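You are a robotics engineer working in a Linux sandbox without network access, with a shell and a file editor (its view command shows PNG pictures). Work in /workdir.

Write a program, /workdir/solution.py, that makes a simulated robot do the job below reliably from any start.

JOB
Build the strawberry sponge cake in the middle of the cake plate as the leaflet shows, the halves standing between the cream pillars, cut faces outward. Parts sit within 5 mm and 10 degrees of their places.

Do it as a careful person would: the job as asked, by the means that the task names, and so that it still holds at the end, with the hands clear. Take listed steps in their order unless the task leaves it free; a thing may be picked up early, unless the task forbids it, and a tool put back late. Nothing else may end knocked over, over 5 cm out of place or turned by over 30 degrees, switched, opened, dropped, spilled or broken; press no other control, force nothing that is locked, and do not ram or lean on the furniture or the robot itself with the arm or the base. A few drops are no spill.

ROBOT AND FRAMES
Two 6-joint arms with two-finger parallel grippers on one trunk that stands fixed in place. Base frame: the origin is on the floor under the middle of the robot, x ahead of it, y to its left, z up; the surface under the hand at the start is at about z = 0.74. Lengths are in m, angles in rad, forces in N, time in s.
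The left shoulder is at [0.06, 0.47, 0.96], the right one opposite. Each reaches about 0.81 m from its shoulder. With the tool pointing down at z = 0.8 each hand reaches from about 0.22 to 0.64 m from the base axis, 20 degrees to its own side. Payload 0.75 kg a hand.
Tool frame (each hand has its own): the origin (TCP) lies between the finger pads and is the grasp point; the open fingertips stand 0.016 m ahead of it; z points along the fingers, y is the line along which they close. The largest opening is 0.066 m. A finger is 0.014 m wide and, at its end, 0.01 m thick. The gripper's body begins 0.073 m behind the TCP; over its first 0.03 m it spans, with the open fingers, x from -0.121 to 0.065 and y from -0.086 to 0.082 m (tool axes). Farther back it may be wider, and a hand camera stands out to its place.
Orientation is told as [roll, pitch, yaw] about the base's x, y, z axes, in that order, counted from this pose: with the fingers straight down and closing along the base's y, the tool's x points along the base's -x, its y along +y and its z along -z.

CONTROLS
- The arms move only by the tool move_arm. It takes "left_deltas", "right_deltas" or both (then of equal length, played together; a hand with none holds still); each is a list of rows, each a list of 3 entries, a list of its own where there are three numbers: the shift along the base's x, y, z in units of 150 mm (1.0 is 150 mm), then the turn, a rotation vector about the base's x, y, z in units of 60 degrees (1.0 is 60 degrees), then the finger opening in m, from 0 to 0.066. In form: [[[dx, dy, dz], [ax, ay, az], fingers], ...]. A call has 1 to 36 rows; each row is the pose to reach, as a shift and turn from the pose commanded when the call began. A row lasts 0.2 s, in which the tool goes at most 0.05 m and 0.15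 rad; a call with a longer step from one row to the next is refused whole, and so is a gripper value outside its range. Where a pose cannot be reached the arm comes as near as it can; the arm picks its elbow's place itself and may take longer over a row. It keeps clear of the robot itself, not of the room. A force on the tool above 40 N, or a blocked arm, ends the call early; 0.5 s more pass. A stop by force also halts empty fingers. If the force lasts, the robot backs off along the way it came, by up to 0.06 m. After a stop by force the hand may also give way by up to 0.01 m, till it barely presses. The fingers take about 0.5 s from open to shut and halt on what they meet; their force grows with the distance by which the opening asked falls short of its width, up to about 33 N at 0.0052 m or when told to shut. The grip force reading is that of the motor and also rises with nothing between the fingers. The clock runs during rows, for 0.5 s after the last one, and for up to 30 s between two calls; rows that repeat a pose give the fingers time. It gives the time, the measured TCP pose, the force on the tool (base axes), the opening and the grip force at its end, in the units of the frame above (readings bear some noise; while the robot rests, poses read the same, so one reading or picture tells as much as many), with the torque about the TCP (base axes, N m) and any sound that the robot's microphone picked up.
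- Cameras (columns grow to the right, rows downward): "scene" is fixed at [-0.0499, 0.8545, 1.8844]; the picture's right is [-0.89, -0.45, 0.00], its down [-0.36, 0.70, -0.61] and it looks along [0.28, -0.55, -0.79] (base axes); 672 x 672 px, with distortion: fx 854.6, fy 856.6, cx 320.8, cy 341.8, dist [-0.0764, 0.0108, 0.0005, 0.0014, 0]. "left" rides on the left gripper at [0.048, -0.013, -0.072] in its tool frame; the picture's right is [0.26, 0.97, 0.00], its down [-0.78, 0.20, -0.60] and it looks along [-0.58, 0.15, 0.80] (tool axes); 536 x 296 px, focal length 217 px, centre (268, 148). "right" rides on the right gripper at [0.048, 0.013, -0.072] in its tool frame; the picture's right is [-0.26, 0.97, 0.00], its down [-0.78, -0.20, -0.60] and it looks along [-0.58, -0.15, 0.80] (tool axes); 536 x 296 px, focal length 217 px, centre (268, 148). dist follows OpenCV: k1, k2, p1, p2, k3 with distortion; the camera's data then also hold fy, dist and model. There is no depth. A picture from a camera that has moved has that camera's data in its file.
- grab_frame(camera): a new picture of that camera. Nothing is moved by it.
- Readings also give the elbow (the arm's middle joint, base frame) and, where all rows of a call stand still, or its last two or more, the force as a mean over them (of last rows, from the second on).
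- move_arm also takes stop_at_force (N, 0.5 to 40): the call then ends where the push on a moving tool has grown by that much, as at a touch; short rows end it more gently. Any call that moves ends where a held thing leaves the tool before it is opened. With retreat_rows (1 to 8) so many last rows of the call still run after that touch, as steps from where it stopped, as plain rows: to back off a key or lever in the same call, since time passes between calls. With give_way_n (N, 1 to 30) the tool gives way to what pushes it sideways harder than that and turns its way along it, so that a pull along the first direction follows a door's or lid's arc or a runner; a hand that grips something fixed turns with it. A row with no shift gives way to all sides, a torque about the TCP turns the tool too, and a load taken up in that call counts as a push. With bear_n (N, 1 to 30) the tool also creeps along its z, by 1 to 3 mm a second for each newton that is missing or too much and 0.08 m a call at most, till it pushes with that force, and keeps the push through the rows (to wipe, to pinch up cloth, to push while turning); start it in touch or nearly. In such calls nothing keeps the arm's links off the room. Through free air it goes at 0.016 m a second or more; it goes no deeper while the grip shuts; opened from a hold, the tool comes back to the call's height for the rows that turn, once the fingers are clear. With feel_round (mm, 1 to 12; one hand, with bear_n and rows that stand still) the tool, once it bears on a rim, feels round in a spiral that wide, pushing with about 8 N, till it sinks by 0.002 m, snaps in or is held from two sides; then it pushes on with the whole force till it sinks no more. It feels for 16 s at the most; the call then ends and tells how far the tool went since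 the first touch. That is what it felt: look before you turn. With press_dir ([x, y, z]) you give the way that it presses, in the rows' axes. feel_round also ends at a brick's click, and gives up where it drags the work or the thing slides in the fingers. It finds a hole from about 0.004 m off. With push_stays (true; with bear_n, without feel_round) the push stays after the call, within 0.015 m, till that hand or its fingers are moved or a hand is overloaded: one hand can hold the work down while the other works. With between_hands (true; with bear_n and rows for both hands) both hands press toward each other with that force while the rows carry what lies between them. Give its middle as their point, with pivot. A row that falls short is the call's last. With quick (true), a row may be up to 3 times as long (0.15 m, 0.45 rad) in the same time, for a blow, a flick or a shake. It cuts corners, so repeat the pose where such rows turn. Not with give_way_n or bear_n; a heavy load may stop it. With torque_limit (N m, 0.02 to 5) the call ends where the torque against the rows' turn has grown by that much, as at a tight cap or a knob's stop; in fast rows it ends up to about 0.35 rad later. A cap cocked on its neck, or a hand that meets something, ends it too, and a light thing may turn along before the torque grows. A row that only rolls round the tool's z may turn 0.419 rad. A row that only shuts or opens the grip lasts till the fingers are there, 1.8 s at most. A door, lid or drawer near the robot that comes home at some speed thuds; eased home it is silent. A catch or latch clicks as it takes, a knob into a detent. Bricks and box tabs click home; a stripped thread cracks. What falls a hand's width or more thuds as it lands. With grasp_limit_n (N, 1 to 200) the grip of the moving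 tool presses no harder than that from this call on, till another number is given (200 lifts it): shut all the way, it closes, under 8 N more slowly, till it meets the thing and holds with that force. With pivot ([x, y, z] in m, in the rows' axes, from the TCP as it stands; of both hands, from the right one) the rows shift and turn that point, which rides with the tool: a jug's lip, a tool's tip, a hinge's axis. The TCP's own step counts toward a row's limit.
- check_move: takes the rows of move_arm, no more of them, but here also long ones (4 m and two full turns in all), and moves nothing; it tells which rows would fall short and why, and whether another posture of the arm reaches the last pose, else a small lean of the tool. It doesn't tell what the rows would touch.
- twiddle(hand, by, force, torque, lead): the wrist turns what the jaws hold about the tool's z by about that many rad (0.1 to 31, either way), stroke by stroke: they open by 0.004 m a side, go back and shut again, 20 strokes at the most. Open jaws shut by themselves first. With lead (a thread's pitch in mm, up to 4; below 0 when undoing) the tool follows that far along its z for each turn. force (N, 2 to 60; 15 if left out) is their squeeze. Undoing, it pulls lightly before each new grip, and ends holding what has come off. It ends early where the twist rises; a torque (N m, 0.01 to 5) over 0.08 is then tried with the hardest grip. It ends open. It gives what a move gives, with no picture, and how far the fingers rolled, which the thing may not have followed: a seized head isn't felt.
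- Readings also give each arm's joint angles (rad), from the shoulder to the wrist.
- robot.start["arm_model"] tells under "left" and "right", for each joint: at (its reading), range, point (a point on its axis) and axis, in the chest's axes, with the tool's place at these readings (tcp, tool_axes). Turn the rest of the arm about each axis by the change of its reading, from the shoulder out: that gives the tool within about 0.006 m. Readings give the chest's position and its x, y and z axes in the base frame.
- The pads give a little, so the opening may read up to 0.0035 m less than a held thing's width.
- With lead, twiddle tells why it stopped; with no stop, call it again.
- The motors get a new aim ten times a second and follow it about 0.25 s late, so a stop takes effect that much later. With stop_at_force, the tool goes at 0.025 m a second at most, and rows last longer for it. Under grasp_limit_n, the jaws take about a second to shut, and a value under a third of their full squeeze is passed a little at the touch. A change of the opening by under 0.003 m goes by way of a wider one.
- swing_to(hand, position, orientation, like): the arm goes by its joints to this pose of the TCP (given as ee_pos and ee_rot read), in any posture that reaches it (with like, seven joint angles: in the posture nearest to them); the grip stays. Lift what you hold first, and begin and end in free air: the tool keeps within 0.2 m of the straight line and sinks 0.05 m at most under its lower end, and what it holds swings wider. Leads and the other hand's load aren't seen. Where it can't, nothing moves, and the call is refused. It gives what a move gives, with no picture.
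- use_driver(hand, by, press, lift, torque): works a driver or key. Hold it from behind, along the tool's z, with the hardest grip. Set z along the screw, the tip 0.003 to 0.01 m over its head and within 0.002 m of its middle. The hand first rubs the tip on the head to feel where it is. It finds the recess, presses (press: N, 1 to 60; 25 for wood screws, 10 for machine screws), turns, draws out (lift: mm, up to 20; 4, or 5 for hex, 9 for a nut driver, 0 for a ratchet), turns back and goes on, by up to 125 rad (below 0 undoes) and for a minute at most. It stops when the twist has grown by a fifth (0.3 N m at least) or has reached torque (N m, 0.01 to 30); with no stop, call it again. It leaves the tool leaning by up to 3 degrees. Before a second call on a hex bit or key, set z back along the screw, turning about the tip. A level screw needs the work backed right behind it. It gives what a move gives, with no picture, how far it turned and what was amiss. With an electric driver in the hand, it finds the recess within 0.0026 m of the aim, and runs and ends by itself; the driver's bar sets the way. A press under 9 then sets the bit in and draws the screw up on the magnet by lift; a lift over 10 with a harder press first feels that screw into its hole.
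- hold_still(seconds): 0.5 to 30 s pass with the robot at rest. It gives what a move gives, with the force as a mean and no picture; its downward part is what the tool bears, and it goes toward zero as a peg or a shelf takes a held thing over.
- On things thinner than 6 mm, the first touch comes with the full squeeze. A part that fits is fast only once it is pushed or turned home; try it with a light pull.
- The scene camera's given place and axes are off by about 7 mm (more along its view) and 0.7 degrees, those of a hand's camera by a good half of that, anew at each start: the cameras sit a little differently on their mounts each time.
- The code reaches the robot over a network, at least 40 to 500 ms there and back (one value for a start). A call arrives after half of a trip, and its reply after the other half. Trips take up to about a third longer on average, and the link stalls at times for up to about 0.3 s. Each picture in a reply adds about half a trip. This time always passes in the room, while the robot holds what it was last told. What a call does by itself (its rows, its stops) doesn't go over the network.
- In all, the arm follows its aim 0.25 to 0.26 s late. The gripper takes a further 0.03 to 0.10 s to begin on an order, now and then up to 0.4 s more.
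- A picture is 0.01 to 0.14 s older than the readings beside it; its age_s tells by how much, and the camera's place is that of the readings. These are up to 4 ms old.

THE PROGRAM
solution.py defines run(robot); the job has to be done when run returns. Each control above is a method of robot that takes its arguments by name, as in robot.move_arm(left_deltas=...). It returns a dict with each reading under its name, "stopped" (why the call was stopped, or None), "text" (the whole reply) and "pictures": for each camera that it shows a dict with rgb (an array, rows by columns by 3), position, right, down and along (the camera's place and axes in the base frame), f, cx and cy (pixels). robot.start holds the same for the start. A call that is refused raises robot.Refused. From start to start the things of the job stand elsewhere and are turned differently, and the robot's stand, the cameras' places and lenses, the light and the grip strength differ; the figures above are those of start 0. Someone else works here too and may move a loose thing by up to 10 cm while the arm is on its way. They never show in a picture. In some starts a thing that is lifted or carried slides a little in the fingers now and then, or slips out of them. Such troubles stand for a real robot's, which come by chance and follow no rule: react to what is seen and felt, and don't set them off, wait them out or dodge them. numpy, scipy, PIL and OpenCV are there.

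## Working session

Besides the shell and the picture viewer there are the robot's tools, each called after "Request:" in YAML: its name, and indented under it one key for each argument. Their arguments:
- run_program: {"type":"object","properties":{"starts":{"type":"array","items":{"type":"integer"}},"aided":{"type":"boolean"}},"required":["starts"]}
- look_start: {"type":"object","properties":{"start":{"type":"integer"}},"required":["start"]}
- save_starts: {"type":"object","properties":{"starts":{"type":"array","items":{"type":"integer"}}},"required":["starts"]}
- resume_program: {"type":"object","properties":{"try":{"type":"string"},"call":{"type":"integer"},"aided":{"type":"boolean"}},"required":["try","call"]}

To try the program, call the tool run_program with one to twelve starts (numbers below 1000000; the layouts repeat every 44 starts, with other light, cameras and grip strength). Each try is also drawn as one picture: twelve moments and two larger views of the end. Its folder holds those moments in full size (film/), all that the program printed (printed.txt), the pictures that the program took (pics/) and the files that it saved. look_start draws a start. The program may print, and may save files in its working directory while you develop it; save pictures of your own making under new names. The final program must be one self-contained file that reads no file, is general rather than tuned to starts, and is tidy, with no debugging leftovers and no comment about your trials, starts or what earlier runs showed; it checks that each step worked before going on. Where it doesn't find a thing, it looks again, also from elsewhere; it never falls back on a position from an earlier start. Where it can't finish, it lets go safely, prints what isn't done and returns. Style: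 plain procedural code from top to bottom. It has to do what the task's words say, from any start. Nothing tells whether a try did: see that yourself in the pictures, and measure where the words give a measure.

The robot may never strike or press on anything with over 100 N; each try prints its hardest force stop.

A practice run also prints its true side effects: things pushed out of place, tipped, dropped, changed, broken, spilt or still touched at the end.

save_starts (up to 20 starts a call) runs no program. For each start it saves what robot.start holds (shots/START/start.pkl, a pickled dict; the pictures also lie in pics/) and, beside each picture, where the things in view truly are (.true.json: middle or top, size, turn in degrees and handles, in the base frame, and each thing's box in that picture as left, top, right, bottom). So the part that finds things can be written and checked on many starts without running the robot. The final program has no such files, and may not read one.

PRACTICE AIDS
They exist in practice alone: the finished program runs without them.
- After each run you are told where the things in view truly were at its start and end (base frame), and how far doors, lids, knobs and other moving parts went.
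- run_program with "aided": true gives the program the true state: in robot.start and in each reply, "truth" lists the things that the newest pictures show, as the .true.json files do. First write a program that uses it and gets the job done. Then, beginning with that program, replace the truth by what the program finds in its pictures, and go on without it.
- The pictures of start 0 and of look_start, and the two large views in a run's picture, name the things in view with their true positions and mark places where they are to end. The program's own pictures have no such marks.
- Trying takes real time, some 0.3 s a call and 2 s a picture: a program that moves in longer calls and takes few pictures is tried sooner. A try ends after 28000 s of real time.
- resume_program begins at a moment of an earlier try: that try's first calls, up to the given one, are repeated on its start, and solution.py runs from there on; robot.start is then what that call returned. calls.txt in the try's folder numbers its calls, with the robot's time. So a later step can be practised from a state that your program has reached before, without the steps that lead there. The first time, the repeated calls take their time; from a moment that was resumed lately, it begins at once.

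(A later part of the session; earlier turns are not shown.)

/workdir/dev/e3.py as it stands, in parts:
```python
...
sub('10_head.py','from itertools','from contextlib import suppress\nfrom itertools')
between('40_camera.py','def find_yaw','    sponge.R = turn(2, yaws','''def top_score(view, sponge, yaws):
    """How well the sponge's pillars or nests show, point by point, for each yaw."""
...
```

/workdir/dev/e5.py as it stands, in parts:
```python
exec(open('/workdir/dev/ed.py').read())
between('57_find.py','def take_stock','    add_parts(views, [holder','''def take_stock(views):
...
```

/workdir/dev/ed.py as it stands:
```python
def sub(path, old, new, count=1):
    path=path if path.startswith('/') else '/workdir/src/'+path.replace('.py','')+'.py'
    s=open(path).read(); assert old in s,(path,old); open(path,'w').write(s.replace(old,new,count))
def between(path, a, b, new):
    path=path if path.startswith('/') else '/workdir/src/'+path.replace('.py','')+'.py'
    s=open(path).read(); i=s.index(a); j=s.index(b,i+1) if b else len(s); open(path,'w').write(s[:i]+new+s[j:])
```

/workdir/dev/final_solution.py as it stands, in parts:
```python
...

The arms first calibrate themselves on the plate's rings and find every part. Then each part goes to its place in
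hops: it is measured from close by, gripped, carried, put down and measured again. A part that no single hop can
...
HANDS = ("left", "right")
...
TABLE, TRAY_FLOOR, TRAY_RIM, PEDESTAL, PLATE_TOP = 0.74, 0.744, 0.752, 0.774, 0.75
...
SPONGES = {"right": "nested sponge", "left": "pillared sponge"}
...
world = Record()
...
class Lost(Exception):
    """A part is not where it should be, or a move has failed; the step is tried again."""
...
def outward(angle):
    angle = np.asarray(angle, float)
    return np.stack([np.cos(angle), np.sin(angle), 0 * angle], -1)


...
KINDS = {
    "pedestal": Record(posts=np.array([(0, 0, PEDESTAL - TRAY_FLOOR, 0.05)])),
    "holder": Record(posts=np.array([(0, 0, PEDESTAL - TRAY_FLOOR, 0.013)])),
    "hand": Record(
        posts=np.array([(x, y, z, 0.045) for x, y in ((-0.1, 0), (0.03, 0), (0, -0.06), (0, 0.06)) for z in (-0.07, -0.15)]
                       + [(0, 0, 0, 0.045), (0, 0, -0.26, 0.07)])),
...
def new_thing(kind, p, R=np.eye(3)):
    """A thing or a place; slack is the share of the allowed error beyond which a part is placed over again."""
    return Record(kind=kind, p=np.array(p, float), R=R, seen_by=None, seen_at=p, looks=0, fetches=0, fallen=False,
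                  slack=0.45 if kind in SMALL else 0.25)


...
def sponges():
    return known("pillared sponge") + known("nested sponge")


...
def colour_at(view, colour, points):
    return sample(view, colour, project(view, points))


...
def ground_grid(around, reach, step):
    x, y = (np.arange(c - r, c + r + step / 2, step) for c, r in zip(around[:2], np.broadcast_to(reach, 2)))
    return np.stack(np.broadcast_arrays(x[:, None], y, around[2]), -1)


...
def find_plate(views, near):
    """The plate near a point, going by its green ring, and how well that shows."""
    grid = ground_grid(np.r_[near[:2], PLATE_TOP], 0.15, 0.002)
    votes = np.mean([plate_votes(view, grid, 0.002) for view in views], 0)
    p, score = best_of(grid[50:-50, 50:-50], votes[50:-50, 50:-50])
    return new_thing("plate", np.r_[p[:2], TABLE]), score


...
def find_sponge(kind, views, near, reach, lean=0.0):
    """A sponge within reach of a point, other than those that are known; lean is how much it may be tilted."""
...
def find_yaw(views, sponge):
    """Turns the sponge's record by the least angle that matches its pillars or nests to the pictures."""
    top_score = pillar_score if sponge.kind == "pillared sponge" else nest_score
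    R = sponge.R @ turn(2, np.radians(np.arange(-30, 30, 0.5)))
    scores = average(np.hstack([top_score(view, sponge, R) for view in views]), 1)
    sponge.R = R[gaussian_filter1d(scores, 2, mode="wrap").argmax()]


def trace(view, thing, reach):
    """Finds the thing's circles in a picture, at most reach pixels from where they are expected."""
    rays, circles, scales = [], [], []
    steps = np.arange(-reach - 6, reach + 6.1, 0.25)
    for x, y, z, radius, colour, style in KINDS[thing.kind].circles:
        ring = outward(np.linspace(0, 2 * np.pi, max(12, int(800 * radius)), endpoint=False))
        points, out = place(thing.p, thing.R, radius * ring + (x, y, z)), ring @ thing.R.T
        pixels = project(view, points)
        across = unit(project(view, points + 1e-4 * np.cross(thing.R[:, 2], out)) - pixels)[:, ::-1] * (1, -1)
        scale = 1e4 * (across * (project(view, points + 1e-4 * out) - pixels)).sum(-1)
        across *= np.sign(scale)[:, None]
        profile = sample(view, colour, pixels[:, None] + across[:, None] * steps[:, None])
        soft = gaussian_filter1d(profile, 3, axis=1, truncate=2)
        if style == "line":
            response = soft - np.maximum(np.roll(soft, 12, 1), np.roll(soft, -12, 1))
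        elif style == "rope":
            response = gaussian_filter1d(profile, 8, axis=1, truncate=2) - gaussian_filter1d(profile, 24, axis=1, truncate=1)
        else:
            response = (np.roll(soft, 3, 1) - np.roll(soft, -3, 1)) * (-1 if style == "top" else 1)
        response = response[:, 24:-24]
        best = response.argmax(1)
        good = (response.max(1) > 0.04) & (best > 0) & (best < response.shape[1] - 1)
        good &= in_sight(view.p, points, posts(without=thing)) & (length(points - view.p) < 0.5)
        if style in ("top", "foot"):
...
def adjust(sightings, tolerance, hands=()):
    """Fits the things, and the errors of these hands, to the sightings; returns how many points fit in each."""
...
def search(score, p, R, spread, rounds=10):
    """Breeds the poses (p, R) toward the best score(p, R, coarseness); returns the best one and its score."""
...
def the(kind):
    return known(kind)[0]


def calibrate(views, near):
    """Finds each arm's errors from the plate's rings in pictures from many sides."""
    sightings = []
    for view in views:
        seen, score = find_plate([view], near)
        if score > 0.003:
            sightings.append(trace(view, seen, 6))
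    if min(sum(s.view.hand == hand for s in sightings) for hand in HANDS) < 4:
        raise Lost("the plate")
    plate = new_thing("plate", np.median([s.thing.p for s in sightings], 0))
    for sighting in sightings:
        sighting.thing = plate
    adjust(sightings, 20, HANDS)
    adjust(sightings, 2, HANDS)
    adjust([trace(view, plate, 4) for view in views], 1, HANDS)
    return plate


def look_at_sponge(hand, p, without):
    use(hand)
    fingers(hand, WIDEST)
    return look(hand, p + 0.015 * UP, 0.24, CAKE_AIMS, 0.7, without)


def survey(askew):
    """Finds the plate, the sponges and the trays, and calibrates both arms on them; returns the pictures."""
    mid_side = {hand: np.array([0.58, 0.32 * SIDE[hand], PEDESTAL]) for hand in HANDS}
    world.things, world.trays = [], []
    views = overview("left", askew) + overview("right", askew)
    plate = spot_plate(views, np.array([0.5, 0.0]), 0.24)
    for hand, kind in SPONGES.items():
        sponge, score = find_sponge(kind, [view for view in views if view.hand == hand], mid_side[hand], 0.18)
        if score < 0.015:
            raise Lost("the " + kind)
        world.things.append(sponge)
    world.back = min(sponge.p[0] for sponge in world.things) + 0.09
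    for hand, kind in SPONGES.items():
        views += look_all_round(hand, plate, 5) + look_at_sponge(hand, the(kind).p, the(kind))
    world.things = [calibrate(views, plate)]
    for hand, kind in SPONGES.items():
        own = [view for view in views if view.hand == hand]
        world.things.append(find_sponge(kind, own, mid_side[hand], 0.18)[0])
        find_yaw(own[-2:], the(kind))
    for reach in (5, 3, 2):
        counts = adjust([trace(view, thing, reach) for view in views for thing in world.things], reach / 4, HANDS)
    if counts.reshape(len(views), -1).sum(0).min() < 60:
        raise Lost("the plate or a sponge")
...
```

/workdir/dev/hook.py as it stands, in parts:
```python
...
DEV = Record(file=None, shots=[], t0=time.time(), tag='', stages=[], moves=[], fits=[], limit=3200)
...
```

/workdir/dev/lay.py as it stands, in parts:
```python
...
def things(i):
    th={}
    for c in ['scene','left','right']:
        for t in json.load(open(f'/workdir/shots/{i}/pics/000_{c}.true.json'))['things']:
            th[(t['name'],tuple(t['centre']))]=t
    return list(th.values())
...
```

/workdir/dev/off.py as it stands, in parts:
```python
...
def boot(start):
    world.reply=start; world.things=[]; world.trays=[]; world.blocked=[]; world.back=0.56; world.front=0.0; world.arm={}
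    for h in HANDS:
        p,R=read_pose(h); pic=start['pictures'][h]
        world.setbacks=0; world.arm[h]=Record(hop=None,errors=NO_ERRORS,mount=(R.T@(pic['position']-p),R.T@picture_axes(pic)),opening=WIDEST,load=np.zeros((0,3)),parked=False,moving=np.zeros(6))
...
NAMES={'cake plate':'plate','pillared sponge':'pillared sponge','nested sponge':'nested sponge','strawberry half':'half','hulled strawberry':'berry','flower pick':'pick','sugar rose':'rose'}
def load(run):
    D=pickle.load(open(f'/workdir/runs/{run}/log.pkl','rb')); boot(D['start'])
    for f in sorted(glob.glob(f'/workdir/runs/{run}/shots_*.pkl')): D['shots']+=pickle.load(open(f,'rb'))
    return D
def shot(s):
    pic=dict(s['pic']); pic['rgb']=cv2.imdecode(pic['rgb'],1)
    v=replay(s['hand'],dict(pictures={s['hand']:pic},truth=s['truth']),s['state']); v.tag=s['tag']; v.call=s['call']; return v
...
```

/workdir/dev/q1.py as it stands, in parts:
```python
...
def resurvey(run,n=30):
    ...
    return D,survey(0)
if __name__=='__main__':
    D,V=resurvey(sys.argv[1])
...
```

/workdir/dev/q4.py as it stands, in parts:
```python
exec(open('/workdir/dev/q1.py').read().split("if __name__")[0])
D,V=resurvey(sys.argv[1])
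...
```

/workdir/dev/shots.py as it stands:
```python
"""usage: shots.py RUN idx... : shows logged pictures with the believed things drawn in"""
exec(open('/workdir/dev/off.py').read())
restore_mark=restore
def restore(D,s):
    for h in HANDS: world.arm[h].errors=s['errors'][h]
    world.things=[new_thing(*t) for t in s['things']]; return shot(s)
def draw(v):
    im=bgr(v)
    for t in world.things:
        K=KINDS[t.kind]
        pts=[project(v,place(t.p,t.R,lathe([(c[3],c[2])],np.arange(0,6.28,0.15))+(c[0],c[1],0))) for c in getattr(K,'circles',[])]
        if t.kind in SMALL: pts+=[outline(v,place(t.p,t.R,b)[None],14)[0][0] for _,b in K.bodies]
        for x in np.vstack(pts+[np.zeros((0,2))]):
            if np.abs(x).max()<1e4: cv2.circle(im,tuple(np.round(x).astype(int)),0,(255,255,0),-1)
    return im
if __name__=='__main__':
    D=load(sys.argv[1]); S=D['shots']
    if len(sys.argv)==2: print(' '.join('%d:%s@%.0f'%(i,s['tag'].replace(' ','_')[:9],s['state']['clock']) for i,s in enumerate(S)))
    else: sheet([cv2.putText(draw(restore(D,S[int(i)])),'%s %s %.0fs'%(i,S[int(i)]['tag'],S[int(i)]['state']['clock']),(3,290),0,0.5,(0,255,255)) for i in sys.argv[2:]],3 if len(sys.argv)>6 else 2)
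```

View /workdir/view/a.png

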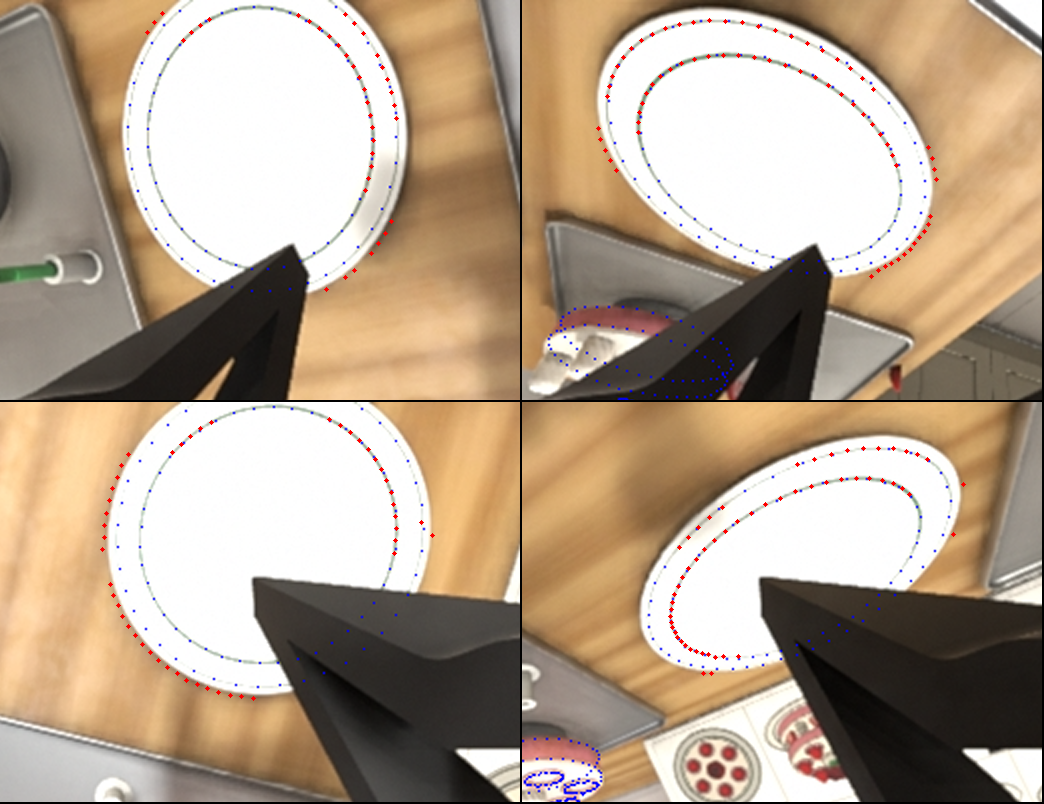

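```bash
cd /workdir; cat > dev/q5.py <<'EOF'
"""survey quality over runs: q5.py RUN..."""
exec(open('/workdir/dev/q1.py').read().split("if __name__")[0])
LOG=[]
def log(*a): LOG.append(a)
for run in sys.argv[1:]:
    t0=time.process_time()
    try: D,V=resurvey(run)
    except Exception as e: print(run,'FAILED',repr(e)); continue
    c=[a for a in LOG if a[0]=='survey'][-1][1]; hands=np.array([v.hand for v in V])
    T={}
    for s in D['shots'][:30]:
        for t in s['truth'] or []: T[NAMES.get(t['name'])]=np.array(t['centre'][:2])
    d=np.array([t.p[:2]-T[t.kind] for t in world.things[:3]])*1e3 if T else np.zeros((3,2))
    print(run,[a for a in LOG if a[0]=='calibrate'][-1][-1],'L',c[:,hands=='left'].sum(1),'R',c[:,hands=='right'].sum(1),'shift',d.mean(0),'rel %.1f'%np.abs(d-d.mean(0)).max(),'mz',np.array([world.arm[h].errors[8] for h in HANDS])*1e3,'%.0fs'%(time.process_time()-t0),flush=True)
EOF
cat > dev/q5.sh <<'EOF'
cd /workdir; R=$(ls runs | grep -E "^(019|020|024|025)"); export OMP_NUM_THREADS=1 OPENBLAS_NUM_THREADS=1
python3 dev/q5.py $(echo "$R" | awk 'NR%2==0') > /tmp/qa.txt & python3 dev/q5.py $(echo "$R" | awk 'NR%2==1') > /tmp/qb.txt; wait; sort /tmp/qa.txt /tmp/qb.txt | sed 's/  */ /g; s/\[ /[/g' > $1
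EOF
time sh dev/q5.sh /tmp/q_old.txt; cat /tmp/q_old.txt
```

```text
019_start101 [6, 5] L [664 3 318] R [569 655 48] shift [-4.2 -2.4] rel 1.4 mz [2.4 -2.2] 10s
019_start103 [7, 7] L [637 33 143] R [607 552 55] shift [-5.7 -3.2] rel 1.5 mz [2.4 10.1] 10s
019_start105 [8, 6] L [587 20 245] R [650 392 73] shift [-3. -4.8] rel 1.3 mz [-1.3 5.8] 8s
019_start107 [7, 7] L [608 64 286] R [648 493 7] shift [5.6 0.9] rel 0.6 mz [-2.5 -5.1] 8s
019_start89 [6, 7] L [642 68 322] R [644 503 33] shift [-0.1 0.2] rel 1.1 mz [5.6 -1.7] 11s
019_start90 [6, 7] L [668 53 281] R [694 697 51] shift [6.9 3.4] rel 1.6 mz [2. -6.2] 10s
019_start91 [5, 6] L [648 104 262] R [652 695 36] shift [1.1 7.4] rel 2.5 mz [4.7 -2.3] 8s
019_start92 [6, 6] L [611 69 205] R [590 592 42] shift [1. 5.2] rel 2.3 mz [-2.7 -3.8] 9s
019_start94 [7, 8] L [672 78 290] R [652 509 0] shift [-3.8 -0.1] rel 0.6 mz [11.1 -1.7] 7s
019_start95 [7, 8] L [625 67 246] R [677 679 30] shift [-5. 2.6] rel 1.2 mz [0.8 -8.5] 8s
019_start97 [6, 5] L [614 92 196] R [571 670 82] shift [3.4 0.3] rel 0.3 mz [3.1 -2.9] 8s
019_start99 [7, 8] L [691 146 286] R [746 640 57] shift [-0.4 6.3] rel 2.0 mz [-5.1 -2.8] 9s
020_start102 [7, 5] L [629 15 229] R [541 535 0] shift [-0.4 0.7] rel 0.4 mz [-0.3 -3.4] 7s
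020_start104 [5, 9] L [571 79 251] R [681 525 82] shift [-2.2 8.4] rel 2.9 mz [3.6 0.5] 9s
020_start106 [10, 7] L [715 109 224] R [602 674 31] shift [0.1 5.3] rel 3.2 mz [-1. -3.] 8s
020_start108 [5, 5] L [593 48 192] R [575 656 86] shift [4.6 -6.6] rel 3.3 mz [-2.2 -5.2] 10s
020_start111 [7, 9] L [600 93 307] R [675 623 7] shift [-4.3 -0.8] rel 1.2 mz [-4.2 -0.2] 10s
020_start114 [5, 8] L [598 12 347] R [660 743 48] shift [1.2 -1.7] rel 0.7 mz [2.2 -0.6] 13s
020_start117 [5, 7] L [565 35 255] R [640 428 36] shift [-3.2 -4.3] rel 1.7 mz [1.6 3.2] 9s
020_start120 [8, 9] L [663 39 313] R [648 670 49] shift [7. 11.6] rel 5.7 mz [5.4 -6.7] 10s
020_start88 [9, 8] L [689 117 151] R [712 664 82] shift [3.9 0.1] rel 2.5 mz [3.5 -5.7] 9s
020_start93 [8, 9] L [733 151 314] R [720 719 75] shift [1. 1.1] rel 1.0 mz [-2.7 -1.8] 12s
020_start96 [8, 8] L [689 73 294] R [653 562 61] shift [-3.2 2.1] rel 1.6 mz [2. -0.9] 12s
020_start98 [7, 6] L [689 3 267] R [595 631 54] shift [-1.4 0.3] rel 0.5 mz [3.8 -5.4] 12s
024_start133 [9, 7] L [725 61 316] R [637 490 54] shift [1. -2.] rel 1.2 mz [0.8 -1.5] 12s
024_start134 [6, 11] L [677 90 294] R [689 685 55] shift [7.9 1.9] rel 1.3 mz [4.6 1.1] 12s
024_start136 [12, 7] L [709 114 236] R [571 623 0] shift [0.1 7. ] rel 2.5 mz [8.1 6.3] 11s
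024_start138 [7, 7] L [614 64 298] R [648 497 6] shift [-3.2 0.1] rel 0.7 mz [5.7 5.8] 10s
024_start139 [5, 8] L [646 83 257] R [687 685 34] shift [-5. 1.8] rel 1.2 mz [0.1 0.8] 12s
024_start141 [9, 5] L [673 124 187] R [598 673 80] shift [3.4 0.7] rel 0.3 mz [6.3 -2.7] 13s
024_start144 [9, 8] L [754 115 195] R [644 765 71] shift [4. -0.2] rel 0.4 mz [6.3 -9.3] 12s
024_start147 [8, 9] L [708 18 153] R [568 583 22] shift [-4. -1.4] rel 1.3 mz [-2.5 -2.7] 11s
024_start149 [5, 8] L [553 14 246] R [691 429 64] shift [-3. -4.8] rel 1.1 mz [-4.8 -6. ] 10s
024_start153 [8, 11] L [643 89 258] R [683 493 14] shift [8. 9.] rel 4.3 mz [-7.7 3.8] 11s
024_start159 [10, 5] L [732 89 206] R [545 651 38] shift [0.3 2.2] rel 1.9 mz [7.4 4.7] 11s
024_start163 [9, 9] L [711 8 208] R [635 712 45] shift [2.7 -4.6] rel 2.2 mz [-3.7 6.9] 11s
025_start139 [5, 8] L [643 83 247] R [694 685 33] shift [-4.9 1.9] rel 1.1 mz [0.1 0.8] 11s
025_start141 [10, 5] L [673 127 186] R [595 673 82] shift [3.5 0.9] rel 0.4 mz [6.3 -2.7] 10s
025_start147 [8, 9] L [705 13 152] R [570 587 23] shift [-4.1 -1.2] rel 1.2 mz [-2.7 -2.8] 9s
025_start176 [8, 8] L [676 119 161] R [707 687 78] shift [4. 0.2] rel 2.2 mz [4.4 3.3] 9s
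025_start184 [6, 6] L [611 89 276] R [608 566 61] shift [-2.7 3.2] rel 1.8 mz [4.7 -5.9] 9s
025_start189 FAILED Lost('the plate')
025_start190 [10, 12] L [696 69 215] R [683 543 0] shift [0.4 0.5] rel 0.6 mz [-3.2 -0.9] 8s
025_start199 [6, 7] L [568 82 293] R [637 628 8] shift [-4. -0.3] rel 0.8 mz [2.6 1. ] 11s
025_start201 [6, 8] L [594 70 144] R [595 529 31] shift [1.6 -0.5] rel 0.4 mz [-0.6 1.4] 9s
025_start204 [11, 9] L [691 19 127] R [574 609 0] shift [-2.3 -1.1] rel 0.9 mz [-4.6 -4.8] 12s
025_start205 [6, 11] L [555 32 254] R [697 424 38] shift [-3.6 -4.7] rel 1.6 mz [-0.6 8.1] 12s
025_start208 [6, 5] L [661 52 299] R [261 164 0] shift [-1.8 -0.2] rel 1.3 mz [-1.5 -0.9] 13s
real	4m9.331s
user	7m57.387s
sys	0m2.482s
```

```bash
cd /workdir; head -12 runs/025_start189/log.txt | cut -c1-220; grep -c calibrate runs/0{19,20,24,25}*/log.txt | grep -v ':1$'; python3 dev/shots.py 025_start189 15 16 17 18 19 20 23 24 25
```

```text
 111.2   116    4 calibrate [0.5 0.  0.8] [8, 3]
 212.7   228    7 calibrate [0.5 0.  0.8] [8, 4]
 212.7   235   14 survey [[  0   0  24  74  28   0   0 104   0   0   0  53  19   0   0  55  88  92  97  58  70   0  15 105 101  89  74 100  16  17]
 [  0   0   0   0   0   0   0   0   0  44 113   0  88  91 100   0   0   0   0  27   0 104  82   0   0   0   0   0   0   0]
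 [  3  18  46   5   5  12  31   0   0   0   0   0   0   0   0   0   2   0  45   4   0   0   0   4  34  25  26   0  32  27]] [array([-0.8,  0.1,  0.4,  1.6, -0.3, -0.3]), array([ 0.9,  0. ,  0.2, -3.8,  1.4,  2.5])]
 212.7   246   23 stock [0, 0, 0, 0] 0.2983167582309465 0.6903167582309466 [('pla', array([458.,  47., 740.])), ('nes', array([ 580., -298.,  774.])), ('pil', array([583., 313., 774.])), ('ros', array([ 360., -148.,  757
 212.7   246   23 MARK pillared sponge call 133
 212.7   247   24 plan pillared sponge left 0.2 [582.7 312.9 774. ] [458.4  46.8 750. ] None
 236.3   266   24 counts [92 87]
 236.3   266   24 band -0.002
 236.3   266   24 sight left [('pla', array([0. , 0.1]), np.float64(-0.0))]
 236.3   267   25 plan pillared sponge left 0.2 [582.7 312.9 774. ] [458.4  46.9 750. ] None
runs/025_start189/log.txt:2
```

View /workdir/view/a.png

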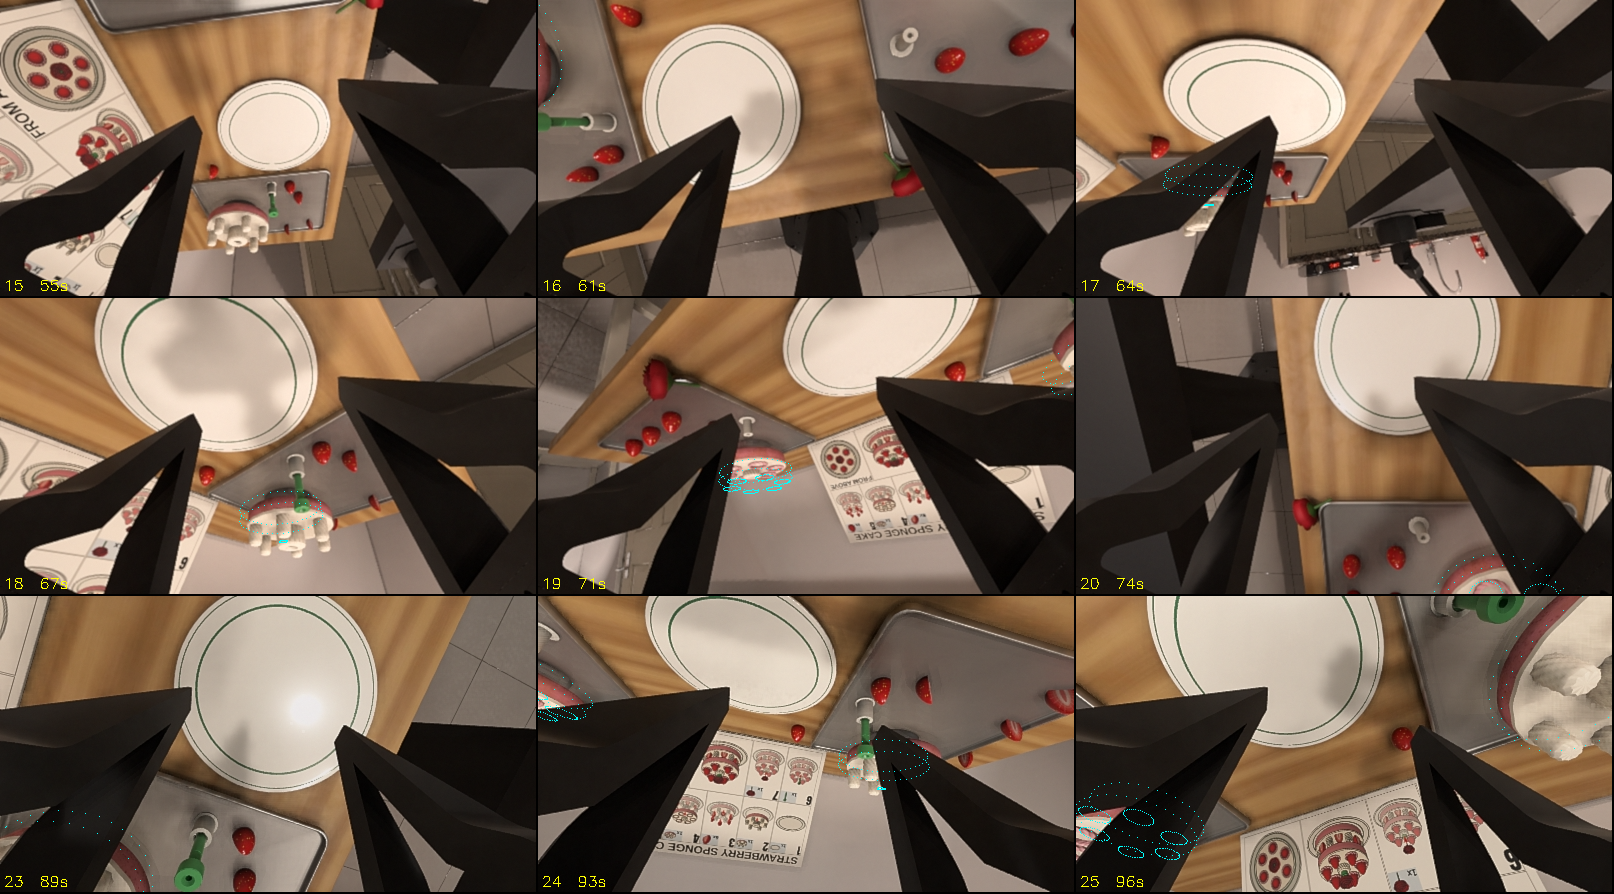

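```bash
cd /workdir; cat > dev/q6.py <<'EOF'
"""plate colour and per-view plate score"""
exec(open('/workdir/dev/q1.py').read().split("if __name__")[0])
np.set_printoptions(precision=2)
rows=[]
for run in sys.argv[1:]:
    D=pickle.load(open(f'/workdir/runs/{run}/log.pkl','rb')); boot(D['start'])
    S=(D['shots'] or pickle.load(open(f'/workdir/runs/{run}/shots_00.pkl','rb')))[:30]
    T={t['name']:np.array(t['centre']) for s in S for t in s['truth'] or []}
    if 'cake plate' not in T: continue
    c=np.r_[T['cake plate'][:2],PLATE_TOP]
    for h in HANDS:
        world.arm[h].errors=D['errors'][h]
        V=[shot(s) for s in S[16:] if s['hand']==h][:5]
        g=ground_grid(c,0.05,0.005); ring=c+0.0869*outward(np.arange(60)*0.1047); wood=c+0.125*outward(np.arange(60)*0.1047)
        f=lambda col,pts:np.nanmedian([colour_at(v,col,pts) for v in V])
        rows.append((f('green',g),run,h,'red %.2f dark %.2f woodmap %.2f | ring g %.2f d %.2f | wood g %.2f'%(f('red',g),f('dark',g),f('wood',g),f('green',ring)-f('green',g),f('dark',ring)-f('dark',g),f('green',wood))))
rows.sort()
for r in rows[:10]+rows[-8:]: print('%.2f'%r[0],*r[1:])
EOF
python3 dev/q6.py $(ls runs | grep -E "^(019|020|024|025)") 2>&1 | grep -v Warn
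```

```text
-0.06 019_start92 left red 0.06 dark -5.59 woodmap 0.10 | ring g -0.02 d 0.06 | wood g -0.13
-0.04 025_start189 right red 0.04 dark -5.53 woodmap 0.08 | ring g 0.02 d 0.07 | wood g -0.06
-0.04 019_start105 right red 0.04 dark -5.58 woodmap 0.11 | ring g 0.02 d 0.06 | wood g -0.06
-0.02 020_start117 left red 0.02 dark -5.46 woodmap 0.08 | ring g 0.01 d 0.05 | wood g -0.04
-0.02 019_start91 right red 0.02 dark -5.57 woodmap 0.05 | ring g 0.01 d 0.03 | wood g -0.04
-0.02 020_start93 right red 0.02 dark -5.58 woodmap 0.05 | ring g 0.11 d 0.38 | wood g -0.06
-0.02 019_start103 left red 0.02 dark -5.42 woodmap 0.08 | ring g 0.00 d 0.03 | wood g -0.05
-0.02 024_start139 left red 0.02 dark -5.58 woodmap 0.05 | ring g 0.01 d 0.05 | wood g -0.05
-0.02 025_start139 left red 0.02 dark -5.58 woodmap 0.05 | ring g 0.02 d 0.04 | wood g -0.05
-0.01 019_start91 left red 0.01 dark -5.40 woodmap 0.01 | ring g 0.00 d 0.03 | wood g -0.04
0.04 025_start190 left red -0.04 dark -5.35 woodmap 0.06 | ring g 0.40 d 1.07 | wood g 0.01
0.04 024_start153 right red -0.04 dark -5.56 woodmap 0.03 | ring g 0.00 d 0.01 | wood g 0.02
0.04 020_start108 right red -0.04 dark -5.48 woodmap 0.08 | ring g 0.00 d 0.01 | wood g 0.02
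0.04 025_start176 left red -0.04 dark -5.25 woodmap 0.11 | ring g 0.01 d 0.06 | wood g 0.02
0.05 020_start114 right red -0.05 dark -5.56 woodmap 0.08 | ring g 0.03 d 0.19 | wood g 0.03
0.05 024_start163 left red -0.05 dark -5.42 woodmap 0.07 | ring g 0.00 d 0.02 | wood g 0.03
0.05 020_start102 left red -0.05 dark -5.24 woodmap 0.00 | ring g 0.18 d 0.72 | wood g 0.02
0.08 024_start138 left red -0.08 dark -5.31 woodmap 0.03 | ring g 0.02 d 0.07 | wood g 0.05
```

```bash
cd /workdir; python3 - <<'EOF'
exec(open('dev/ed.py').read())
sub('40_camera','''def trace(view, thing, reach):
    """Finds the thing's circles in a picture, at most reach pixels from where they are expected."""''','''def trace(view, thing, reach, count=None):
    """Finds the thing's circles, or the first few, in a picture, at most reach pixels from where they are expected."""''')
sub('40_camera','in KINDS[thing.kind].circles:\n        ring =','in KINDS[thing.kind].circles[:count]:\n        ring =')
sub('40_camera','''            response = soft - np.maximum(np.roll(soft, 12, 1), np.roll(soft, -12, 1))
''','''            inside, outside = np.roll(soft, 12, 1), np.roll(soft, -12, 1)
            response = soft - np.maximum(inside, outside) - np.maximum(0, np.abs(inside - outside) - 0.15)
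''')
between('57_find','def calibrate(','def look_at_sponge','''def glimpse(view, thing):
    """The rings or the band of a thing in one picture, traced where they show, even if that is well off; or nothing."""
    seen, _ = find_plate([view], thing.p) if thing.kind == "plate" else find_sponge(thing.kind, [view], thing.p, 0.06)
    for reach in (6, 3):
        sighting = trace(view, seen, reach, 2)
        count, = adjust([sighting], reach / 4)
    sighting.thing = thing
    return [sighting] if count >= 20 else []


def calibrate(views, things):
    """Finds each arm's errors, and the plate and the sponges, from their circles in pictures from many sides."""
    world.things = []
    sightings = [sighting for view in views for thing in things for sighting in glimpse(view, thing)]
    log("calibrate", [[sum(s.view.hand == hand and s.thing is t for s in sightings) for t in things] for hand in HANDS])
    if min(sum(s.view.hand == hand for s in sightings) for hand in HANDS) < 6:
        raise Lost("the plate")
    adjust(sightings, 20, HANDS)
    shares = adjust(sightings, 2, HANDS) / [len(sighting.rays) for sighting in sightings]
    DEV.shares = [np.sort([share for share, s in zip(shares, sightings) if s.view.hand == hand]) for hand in HANDS]
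    world.things = things
    for hand, kind in SPONGES.items():
        find_yaw([view for view in views if view.hand == hand][-2:], the(kind))
    for reach in (4, 2):
        counts = adjust([trace(view, thing, reach) for view in views for thing in things], reach / 4, HANDS)
    log("survey", counts.reshape(len(views), -1).T, [np.degrees(world.arm[h].errors[:6]) for h in HANDS])
    if counts.reshape(len(views), -1).sum(0).min() < 60:
        raise Lost("the plate or a sponge")


''')
between('57_find','    world.things = [calibrate(views, plate)]','    for hand, kind in SPONGES.items():\n        sponge = the(kind)\n        tray','''    calibrate(views, [new_thing("plate", np.r_[plate[:2], TABLE])] + world.things)
''')
s=open('dev/q5.py').read()
s=s.replace(""",'%.0fs'%(time.process_time()-t0)""",""",'%.0fs'%(time.process_time()-t0),*['%.2f/%.2f'%(x.mean(),x[1]) for x in DEV.shares]""")
open('dev/q5.py','w').write(s)
EOF
python3 dev/q5.py 025_start208 025_start189 019_start101 020_start120
```

```text
025_start208 [[9, 1, 6], [8, 8, 2]] L [661  52 297] R [489 722  43] shift [ 8.  11.2] rel 5.3 mz [-1.5 -7.5] 9s 0.91/0.79 0.87/0.61
025_start189 [[7, 0, 7], [7, 7, 1]] L [712   4 272] R [559 669  61] shift [-3.7 -2.2] rel 1.4 mz [ 5.4 -2.3] 10s 0.98/0.96 0.94/0.80
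019_start101 [[8, 0, 9], [7, 8, 1]] L [664   3 319] R [570 655  49] shift [-4.2 -2.5] rel 1.4 mz [ 2.4 -2.2] 9s 0.99/0.94 0.93/0.78
020_start120 [[9, 1, 7], [8, 7, 2]] L [664  41 313] R [642 667  49] shift [ 7.1 11.6] rel 5.6 mz [ 5.3 -6.7] 9s 0.95/0.77 0.86/0.56
```

```bash
cd /workdir; sh dev/q5.sh /tmp/q_new.txt; python3 - <<'EOF'
import re
def rd(f):
    o={}
    for l in open(f):
        m=re.search(r'^(\S+) (.*) L \[(.*?)\] R \[(.*?)\] shift \[(.*?)\].*mz \[(.*?)\](.*)',l)
        if m: o[m[1]]=(m[2],*[list(map(float,m[k].split())) for k in (3,4,5,6)],m[7])
        else: print(l)
    return o
a,b=rd('/tmp/q_old.txt'),rd('/tmp/q_new.txt')
for k in b:
    if k in a: print(k,b[k][0],'d',int(sum(b[k][1])-sum(a[k][1])),int(sum(b[k][2])-sum(a[k][2])),'dshift %.1f'%max(abs(x-y) for x,y in zip(a[k][3],b[k][3])),b[k][5])
EOF
```

```text
025_start189 FAILED Lost('the plate')

019_start101 [[8, 0, 9], [7, 7, 1]] d 0 2 dshift 0.1  9s 0.99/0.94 0.92/0.78
019_start103 [[9, 0, 2], [7, 4, 0]] d 1 -16 dshift 0.1  10s 0.99/0.98 0.78/0.68
019_start105 [[7, 0, 5], [9, 3, 2]] d -4 -1 dshift 0.0  9s 0.88/0.68 0.91/0.67
019_start107 [[7, 1, 8], [9, 4, 0]] d -6 1 dshift 0.0  10s 0.94/0.77 0.91/0.74
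019_start89 [[8, 1, 7], [8, 1, 1]] d -1 0 dshift 0.1  10s 0.93/0.76 0.94/0.84
019_start90 [[8, 1, 9], [9, 7, 1]] d 0 2 dshift 0.0  9s 0.99/0.94 0.88/0.67
019_start91 [[7, 1, 5], [7, 8, 1]] d -5 -2 dshift 0.0  10s 0.93/0.78 0.98/0.93
019_start92 [[9, 1, 3], [8, 7, 1]] d -1 -3 dshift 0.1  11s 0.93/0.76 0.96/0.87
019_start94 [[8, 1, 5], [9, 2, 0]] d 3 2 dshift 0.0  10s 0.93/0.77 0.96/0.90
019_start95 [[7, 1, 6], [8, 8, 1]] d -3 5 dshift 0.1  10s 0.90/0.78 0.96/0.84
019_start97 [[9, 2, 3], [7, 6, 2]] d -13 4 dshift 0.0  10s 0.99/0.93 0.95/0.90
019_start99 [[8, 1, 5], [7, 4, 3]] d -3 -2 dshift 0.0  9s 0.97/0.91 0.85/0.70
020_start102 [[8, 0, 5], [8, 4, 0]] d 3 0 dshift 0.1  9s 0.96/0.87 1.00/1.00
020_start104 [[7, 1, 3], [9, 2, 2]] d 2 -11 dshift 0.1  9s 0.91/0.80 0.89/0.67
020_start106 [[8, 1, 3], [8, 2, 3]] d -3 3 dshift 0.0  7s 0.98/0.92 0.96/0.90
020_start108 [[9, 2, 4], [7, 6, 2]] d 0 -4 dshift 0.0  8s 0.84/0.62 0.93/0.68
020_start111 [[8, 2, 6], [10, 5, 0]] d 3 -2 dshift 0.0  7s 0.93/0.78 0.99/1.00
020_start114 [[7, 0, 7], [9, 9, 1]] d -1 -1 dshift 0.1  8s 0.97/0.88 0.99/0.91
020_start117 [[7, 0, 7], [9, 3, 0]] d -3 -1 dshift 0.1  8s 0.99/0.95 0.96/0.88
020_start120 [[9, 1, 7], [8, 7, 2]] d 3 -9 dshift 0.1  9s 0.95/0.77 0.86/0.56
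020_start88 [[7, 1, 1], [9, 6, 2]] d -3 3 dshift 0.0  9s 0.91/0.84 0.89/0.63
020_start93 [[9, 1, 6], [9, 5, 1]] d -5 1 dshift 0.1  10s 0.92/0.77 0.97/0.92
020_start96 [[7, 1, 6], [10, 4, 2]] d -3 1 dshift 0.1  9s 0.99/0.99 0.99/0.98
020_start98 [[8, 0, 5], [7, 6, 1]] d -1 -2 dshift 0.0  9s 0.97/0.91 0.97/0.92
024_start133 [[7, 1, 8], [8, 2, 2]] d -2 0 dshift 0.0  9s 0.97/0.86 0.94/0.75
024_start134 [[8, 0, 7], [7, 8, 1]] d -1 -4 dshift 0.0  9s 0.99/0.91 0.97/0.93
024_start136 [[9, 1, 4], [7, 6, 0]] d -8 -1 dshift 0.0  11s 0.93/0.83 0.99/0.96
024_start138 [[7, 1, 5], [8, 2, 0]] d 0 1 dshift 0.1  7s 0.98/1.00 0.96/0.86
024_start139 [[7, 1, 6], [8, 8, 1]] d 1 2 dshift 0.1  10s 0.91/0.69 0.94/0.79
024_start141 [[10, 3, 3], [8, 5, 2]] d -6 2 dshift 0.1  11s 0.93/0.87 0.98/0.94
024_start144 [[9, 0, 3], [9, 6, 2]] d -4 2 dshift 0.0  10s 0.98/0.94 0.93/0.82
024_start147 [[8, 0, 3], [7, 5, 1]] d -3 3 dshift 0.0  9s 0.98/0.94 0.92/0.83
024_start149 [[7, 0, 5], [10, 3, 2]] d 1 -2 dshift 0.1  8s 0.87/0.72 0.89/0.79
024_start153 [[7, 2, 5], [9, 2, 0]] d 2 -283 dshift 0.2  9s 0.91/0.69 0.87/0.68
024_start159 [[7, 0, 5], [7, 5, 1]] d -38 -400 dshift 0.0  11s 1.00/1.00 0.96/0.95
024_start163 [[9, 0, 4], [8, 6, 1]] d 2 3 dshift 0.0  10s 0.92/0.81 0.98/0.90
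025_start139 [[7, 1, 6], [8, 8, 1]] d -1 0 dshift 0.0  8s 0.90/0.65 0.94/0.80
025_start141 [[10, 3, 3], [8, 4, 2]] d 4 1 dshift 0.0  9s 0.95/0.86 0.98/0.91
025_start147 [[8, 0, 2], [7, 5, 1]] d -1 0 dshift 0.1  10s 0.99/0.94 0.91/0.82
025_start176 [[7, 1, 2], [8, 6, 2]] d -2 4 dshift 0.0  10s 0.90/0.82 0.93/0.82
025_start184 [[6, 1, 6], [9, 3, 2]] d 3 6 dshift 0.1  10s 0.97/0.92 0.95/0.75
025_start190 [[9, 1, 4], [8, 5, 0]] d -6 0 dshift 0.0  10s 0.88/0.75 0.98/0.93
025_start199 [[8, 2, 6], [11, 5, 0]] d 3 1 dshift 0.1  7s 0.94/0.77 0.92/0.83
025_start201 [[7, 1, 2], [7, 6, 1]] d -1 0 dshift 0.1  10s 0.99/0.99 0.92/0.82
025_start204 [[7, 1, 2], [8, 5, 0]] d -1 -7 dshift 0.0  8s 0.92/0.77 0.97/0.89
025_start205 [[8, 0, 5], [9, 3, 0]] d 2 -3 dshift 0.1  8s 0.98/0.93 0.88/0.80
025_start208 [[9, 1, 6], [8, 7, 2]] d -2 830 dshift 11.5  8s 0.91/0.79 0.86/0.61
```

```bash
cd /workdir; python3 dev/q1.py 024_start159 21 22 10; cp view/a.png view/b.png; python3 dev/q1.py 024_start153 21 22 10; python3 -c "
import cv2,numpy as np
cv2.imwrite('view/a.png',np.vstack([cv2.imread('view/b.png'),cv2.imread('view/a.png')]))"
```

```text
calibrate [[7, 0, 5], [7, 5, 1]]
survey [[  0   0  14  70  19   0   0 110   0   0   0  63  11   0   0  70  82  98  71  63  72   0  16 108  89  69 125 105   8  16]
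 [  0   0   0  19   0   0   0   6   0  15  38  16  31  41  36   0   0   0   0  13  23  18  18   0   0   0  21   4   0   0]
 [ 11  24  46   0   9  38  11   0   0   0   0   0   0   0   0   0   0   0  38   0   0   0   0   0   5   0   0   0  30  32]] [array([ 0.2, -0.2,  0.2,  0.4,  0.2,  1.4]), array([ 0.6,  0.2, -0.3, -0.9, -0.8, -2.4])]
[('plate', array([472.8,  26.4, 740. ])), ('nested sponge', array([ 532.1, -265.1,  774. ])), ('pillared sponge', array([534. , 367.3, 774. ]))]
[('cake plate', array([473.,  24., 745.])), ('pillared sponge', array([535., 365., 806.])), ('nested sponge', array([ 530., -267.,  797.]))]
left [ 0.1 -0.3  0.4  0.2  0.2  0.6 -1.1 -0.5  1.8  0.5  1.   0.1  0.1 -0.1 -0.3 -0.1  0.3  0. ]
right [ 0.5  0.4 -0.5 -0.3 -0.6 -1.  -2.3  0.5  1.1 -0.2 -0.9 -0.2 -0.1  0.1 -0.  -0.1  0.3  0. ]
calibrate [[7, 2, 5], [9, 2, 0]]
survey [[  0   0  19  37   1   0   0  91   0   0  51  23  18   0   0 104  92 111  93  74 105   0   8  97  66  83  88 124  19  18]
 [  0   0   0   0   0   0   0   0   4   9  23   0  11  28  32   0   0   0   5  50  19   5  28  11   0  43   0  38   0   0]
 [  0  31  45   0  32  31  41   0   0   0   0   0   0   0   0   0   0   0  14   0   0   0   0   6  17   0   0   4  18  32]] [array([-0.5,  0.2, -0. ,  3.7, -0.4, -1.8]), array([-0. ,  0.2, -0.5,  2.4, -3.1, -3.3])]
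[('plate', array([543.9, -16. , 740. ])), ('nested sponge', array([ 635.6, -328.5,  774. ])), ('pillared sponge', array([639.1, 275.6, 774. ]))]
[('cake plate', array([536., -24., 745.])), ('pillared sponge', array([635., 265., 806.])), ('nested sponge', array([ 623., -337.,  797.]))]
left [-0.4  0.4 -0.   1.3 -0.3 -0.8  0.9  0.1 -1.9 -0.4 -0.2 -0.1 -0.1 -0.1  0.2  0.7 -0.5 -0. ]
right [-0.   0.3 -0.8  0.8 -2.2 -1.4 -0.1  0.9  0.9  0.2 -0.2 -0.3  0.1  0.1 -0.1 -0.3 -0.1 -0. ]
```

View /workdir/view/a.png

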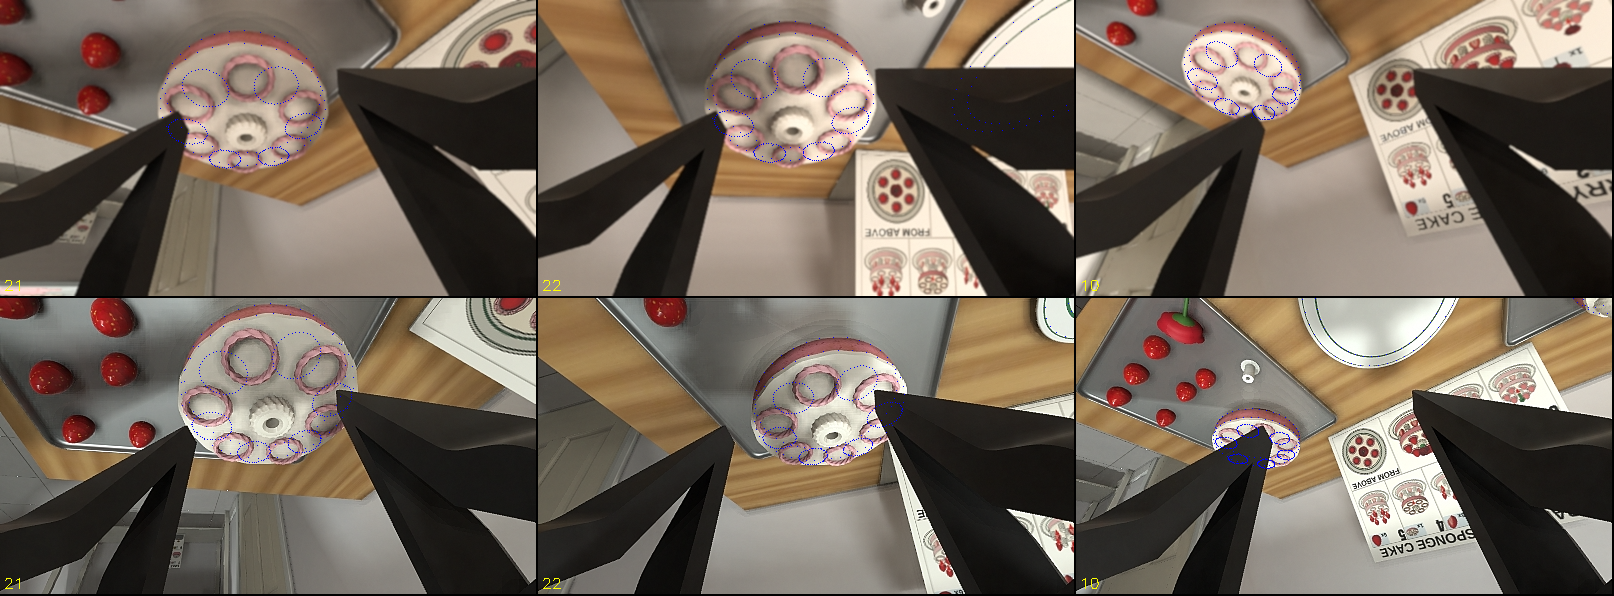

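```bash
cd /workdir; python3 - <<'EOF'
exec(open('dev/ed.py').read())
between('57_find','def calibrate(','def look_at_sponge','''def calibrate(views, near):
    """Finds each arm's errors from the plate and the sponges in pictures from many sides; keeps only the plate."""
    things, world.things = [new_thing("plate", np.r_[near[:2], TABLE])] + sponges(), []
    sightings = [sighting for view in views for thing in things for sighting in glimpse(view, thing)]
    own = np.array([[sighting.view.hand == hand for sighting in sightings] for hand in HANDS])
    log("calibrate", [[sum(s.view.hand == hand and s.thing is t for s in sightings) for t in things] for hand in HANDS])
    if own.sum(1).min() < 6:
        raise Lost("the plate")
    adjust(sightings, 20, HANDS)
    fitting = adjust(sightings, 2, HANDS) / [len(sighting.rays) for sighting in sightings]
    DEV.shares = [np.sort(fitting[o]) for o in own]
    if min(fitting[chosen].mean() for chosen in own) < 0.55:
        raise Lost("the pictures do not agree")
    adjust([trace(view, things[0], 4) for view in views], 1, HANDS)
    world.things = things[:1]


''')
sub('57_find','''    calibrate(views, [new_thing("plate", np.r_[plate[:2], TABLE])] + world.things)
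''','''    calibrate(views, plate)
    for hand, kind in SPONGES.items():
        own = [view for view in views if view.hand == hand]
        world.things.append(find_sponge(kind, own, mid_side[hand], 0.18)[0])
        find_yaw(own[-2:], the(kind))
    for reach in (5, 3, 2):
        counts = adjust([trace(view, thing, reach) for view in views for thing in world.things], reach / 4, HANDS)
    log("survey", counts.reshape(len(views), -1).T, [np.degrees(world.arm[h].errors[:6]) for h in HANDS])
    if counts.reshape(len(views), -1).sum(0).min() < 60:
        raise Lost("the plate or a sponge")
''')
EOF
python3 dev/q5.py 025_start208 025_start189 024_start153 024_start159 019_start103; (sh dev/q5.sh /tmp/q_new.txt > /dev/null 2>&1 &)
```

```text
025_start208 [[9, 6, 1], [8, 2, 7]] L [661  52 297] R [491 720  43] shift [ 8.  11.2] rel 5.3 mz [-1.5 -7.6] 12s 0.91/0.79 0.86/0.61
025_start189 [[7, 7, 0], [7, 1, 7]] L [712   4 271] R [559 669  61] shift [-3.7 -2.2] rel 1.4 mz [ 5.3 -2.3] 11s 0.98/0.96 0.94/0.80
024_start153 [[7, 5, 2], [9, 0, 2]] L [643  89 258] R [681 493  14] shift [8.  9.1] rel 4.3 mz [-7.8  3.8] 13s 0.91/0.69 0.87/0.68
024_start159 [[7, 5, 0], [7, 1, 5]] L [731  89 206] R [545 650  38] shift [0.3 2.3] rel 1.9 mz [7.4 4.7] 12s 1.00/1.00 0.97/0.96
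019_start103 [[9, 2, 0], [7, 0, 4]] L [636  33 144] R [609 553  55] shift [-5.7 -3.3] rel 1.6 mz [ 2.4 10.1] 13s 0.99/0.98 0.78/0.68
```

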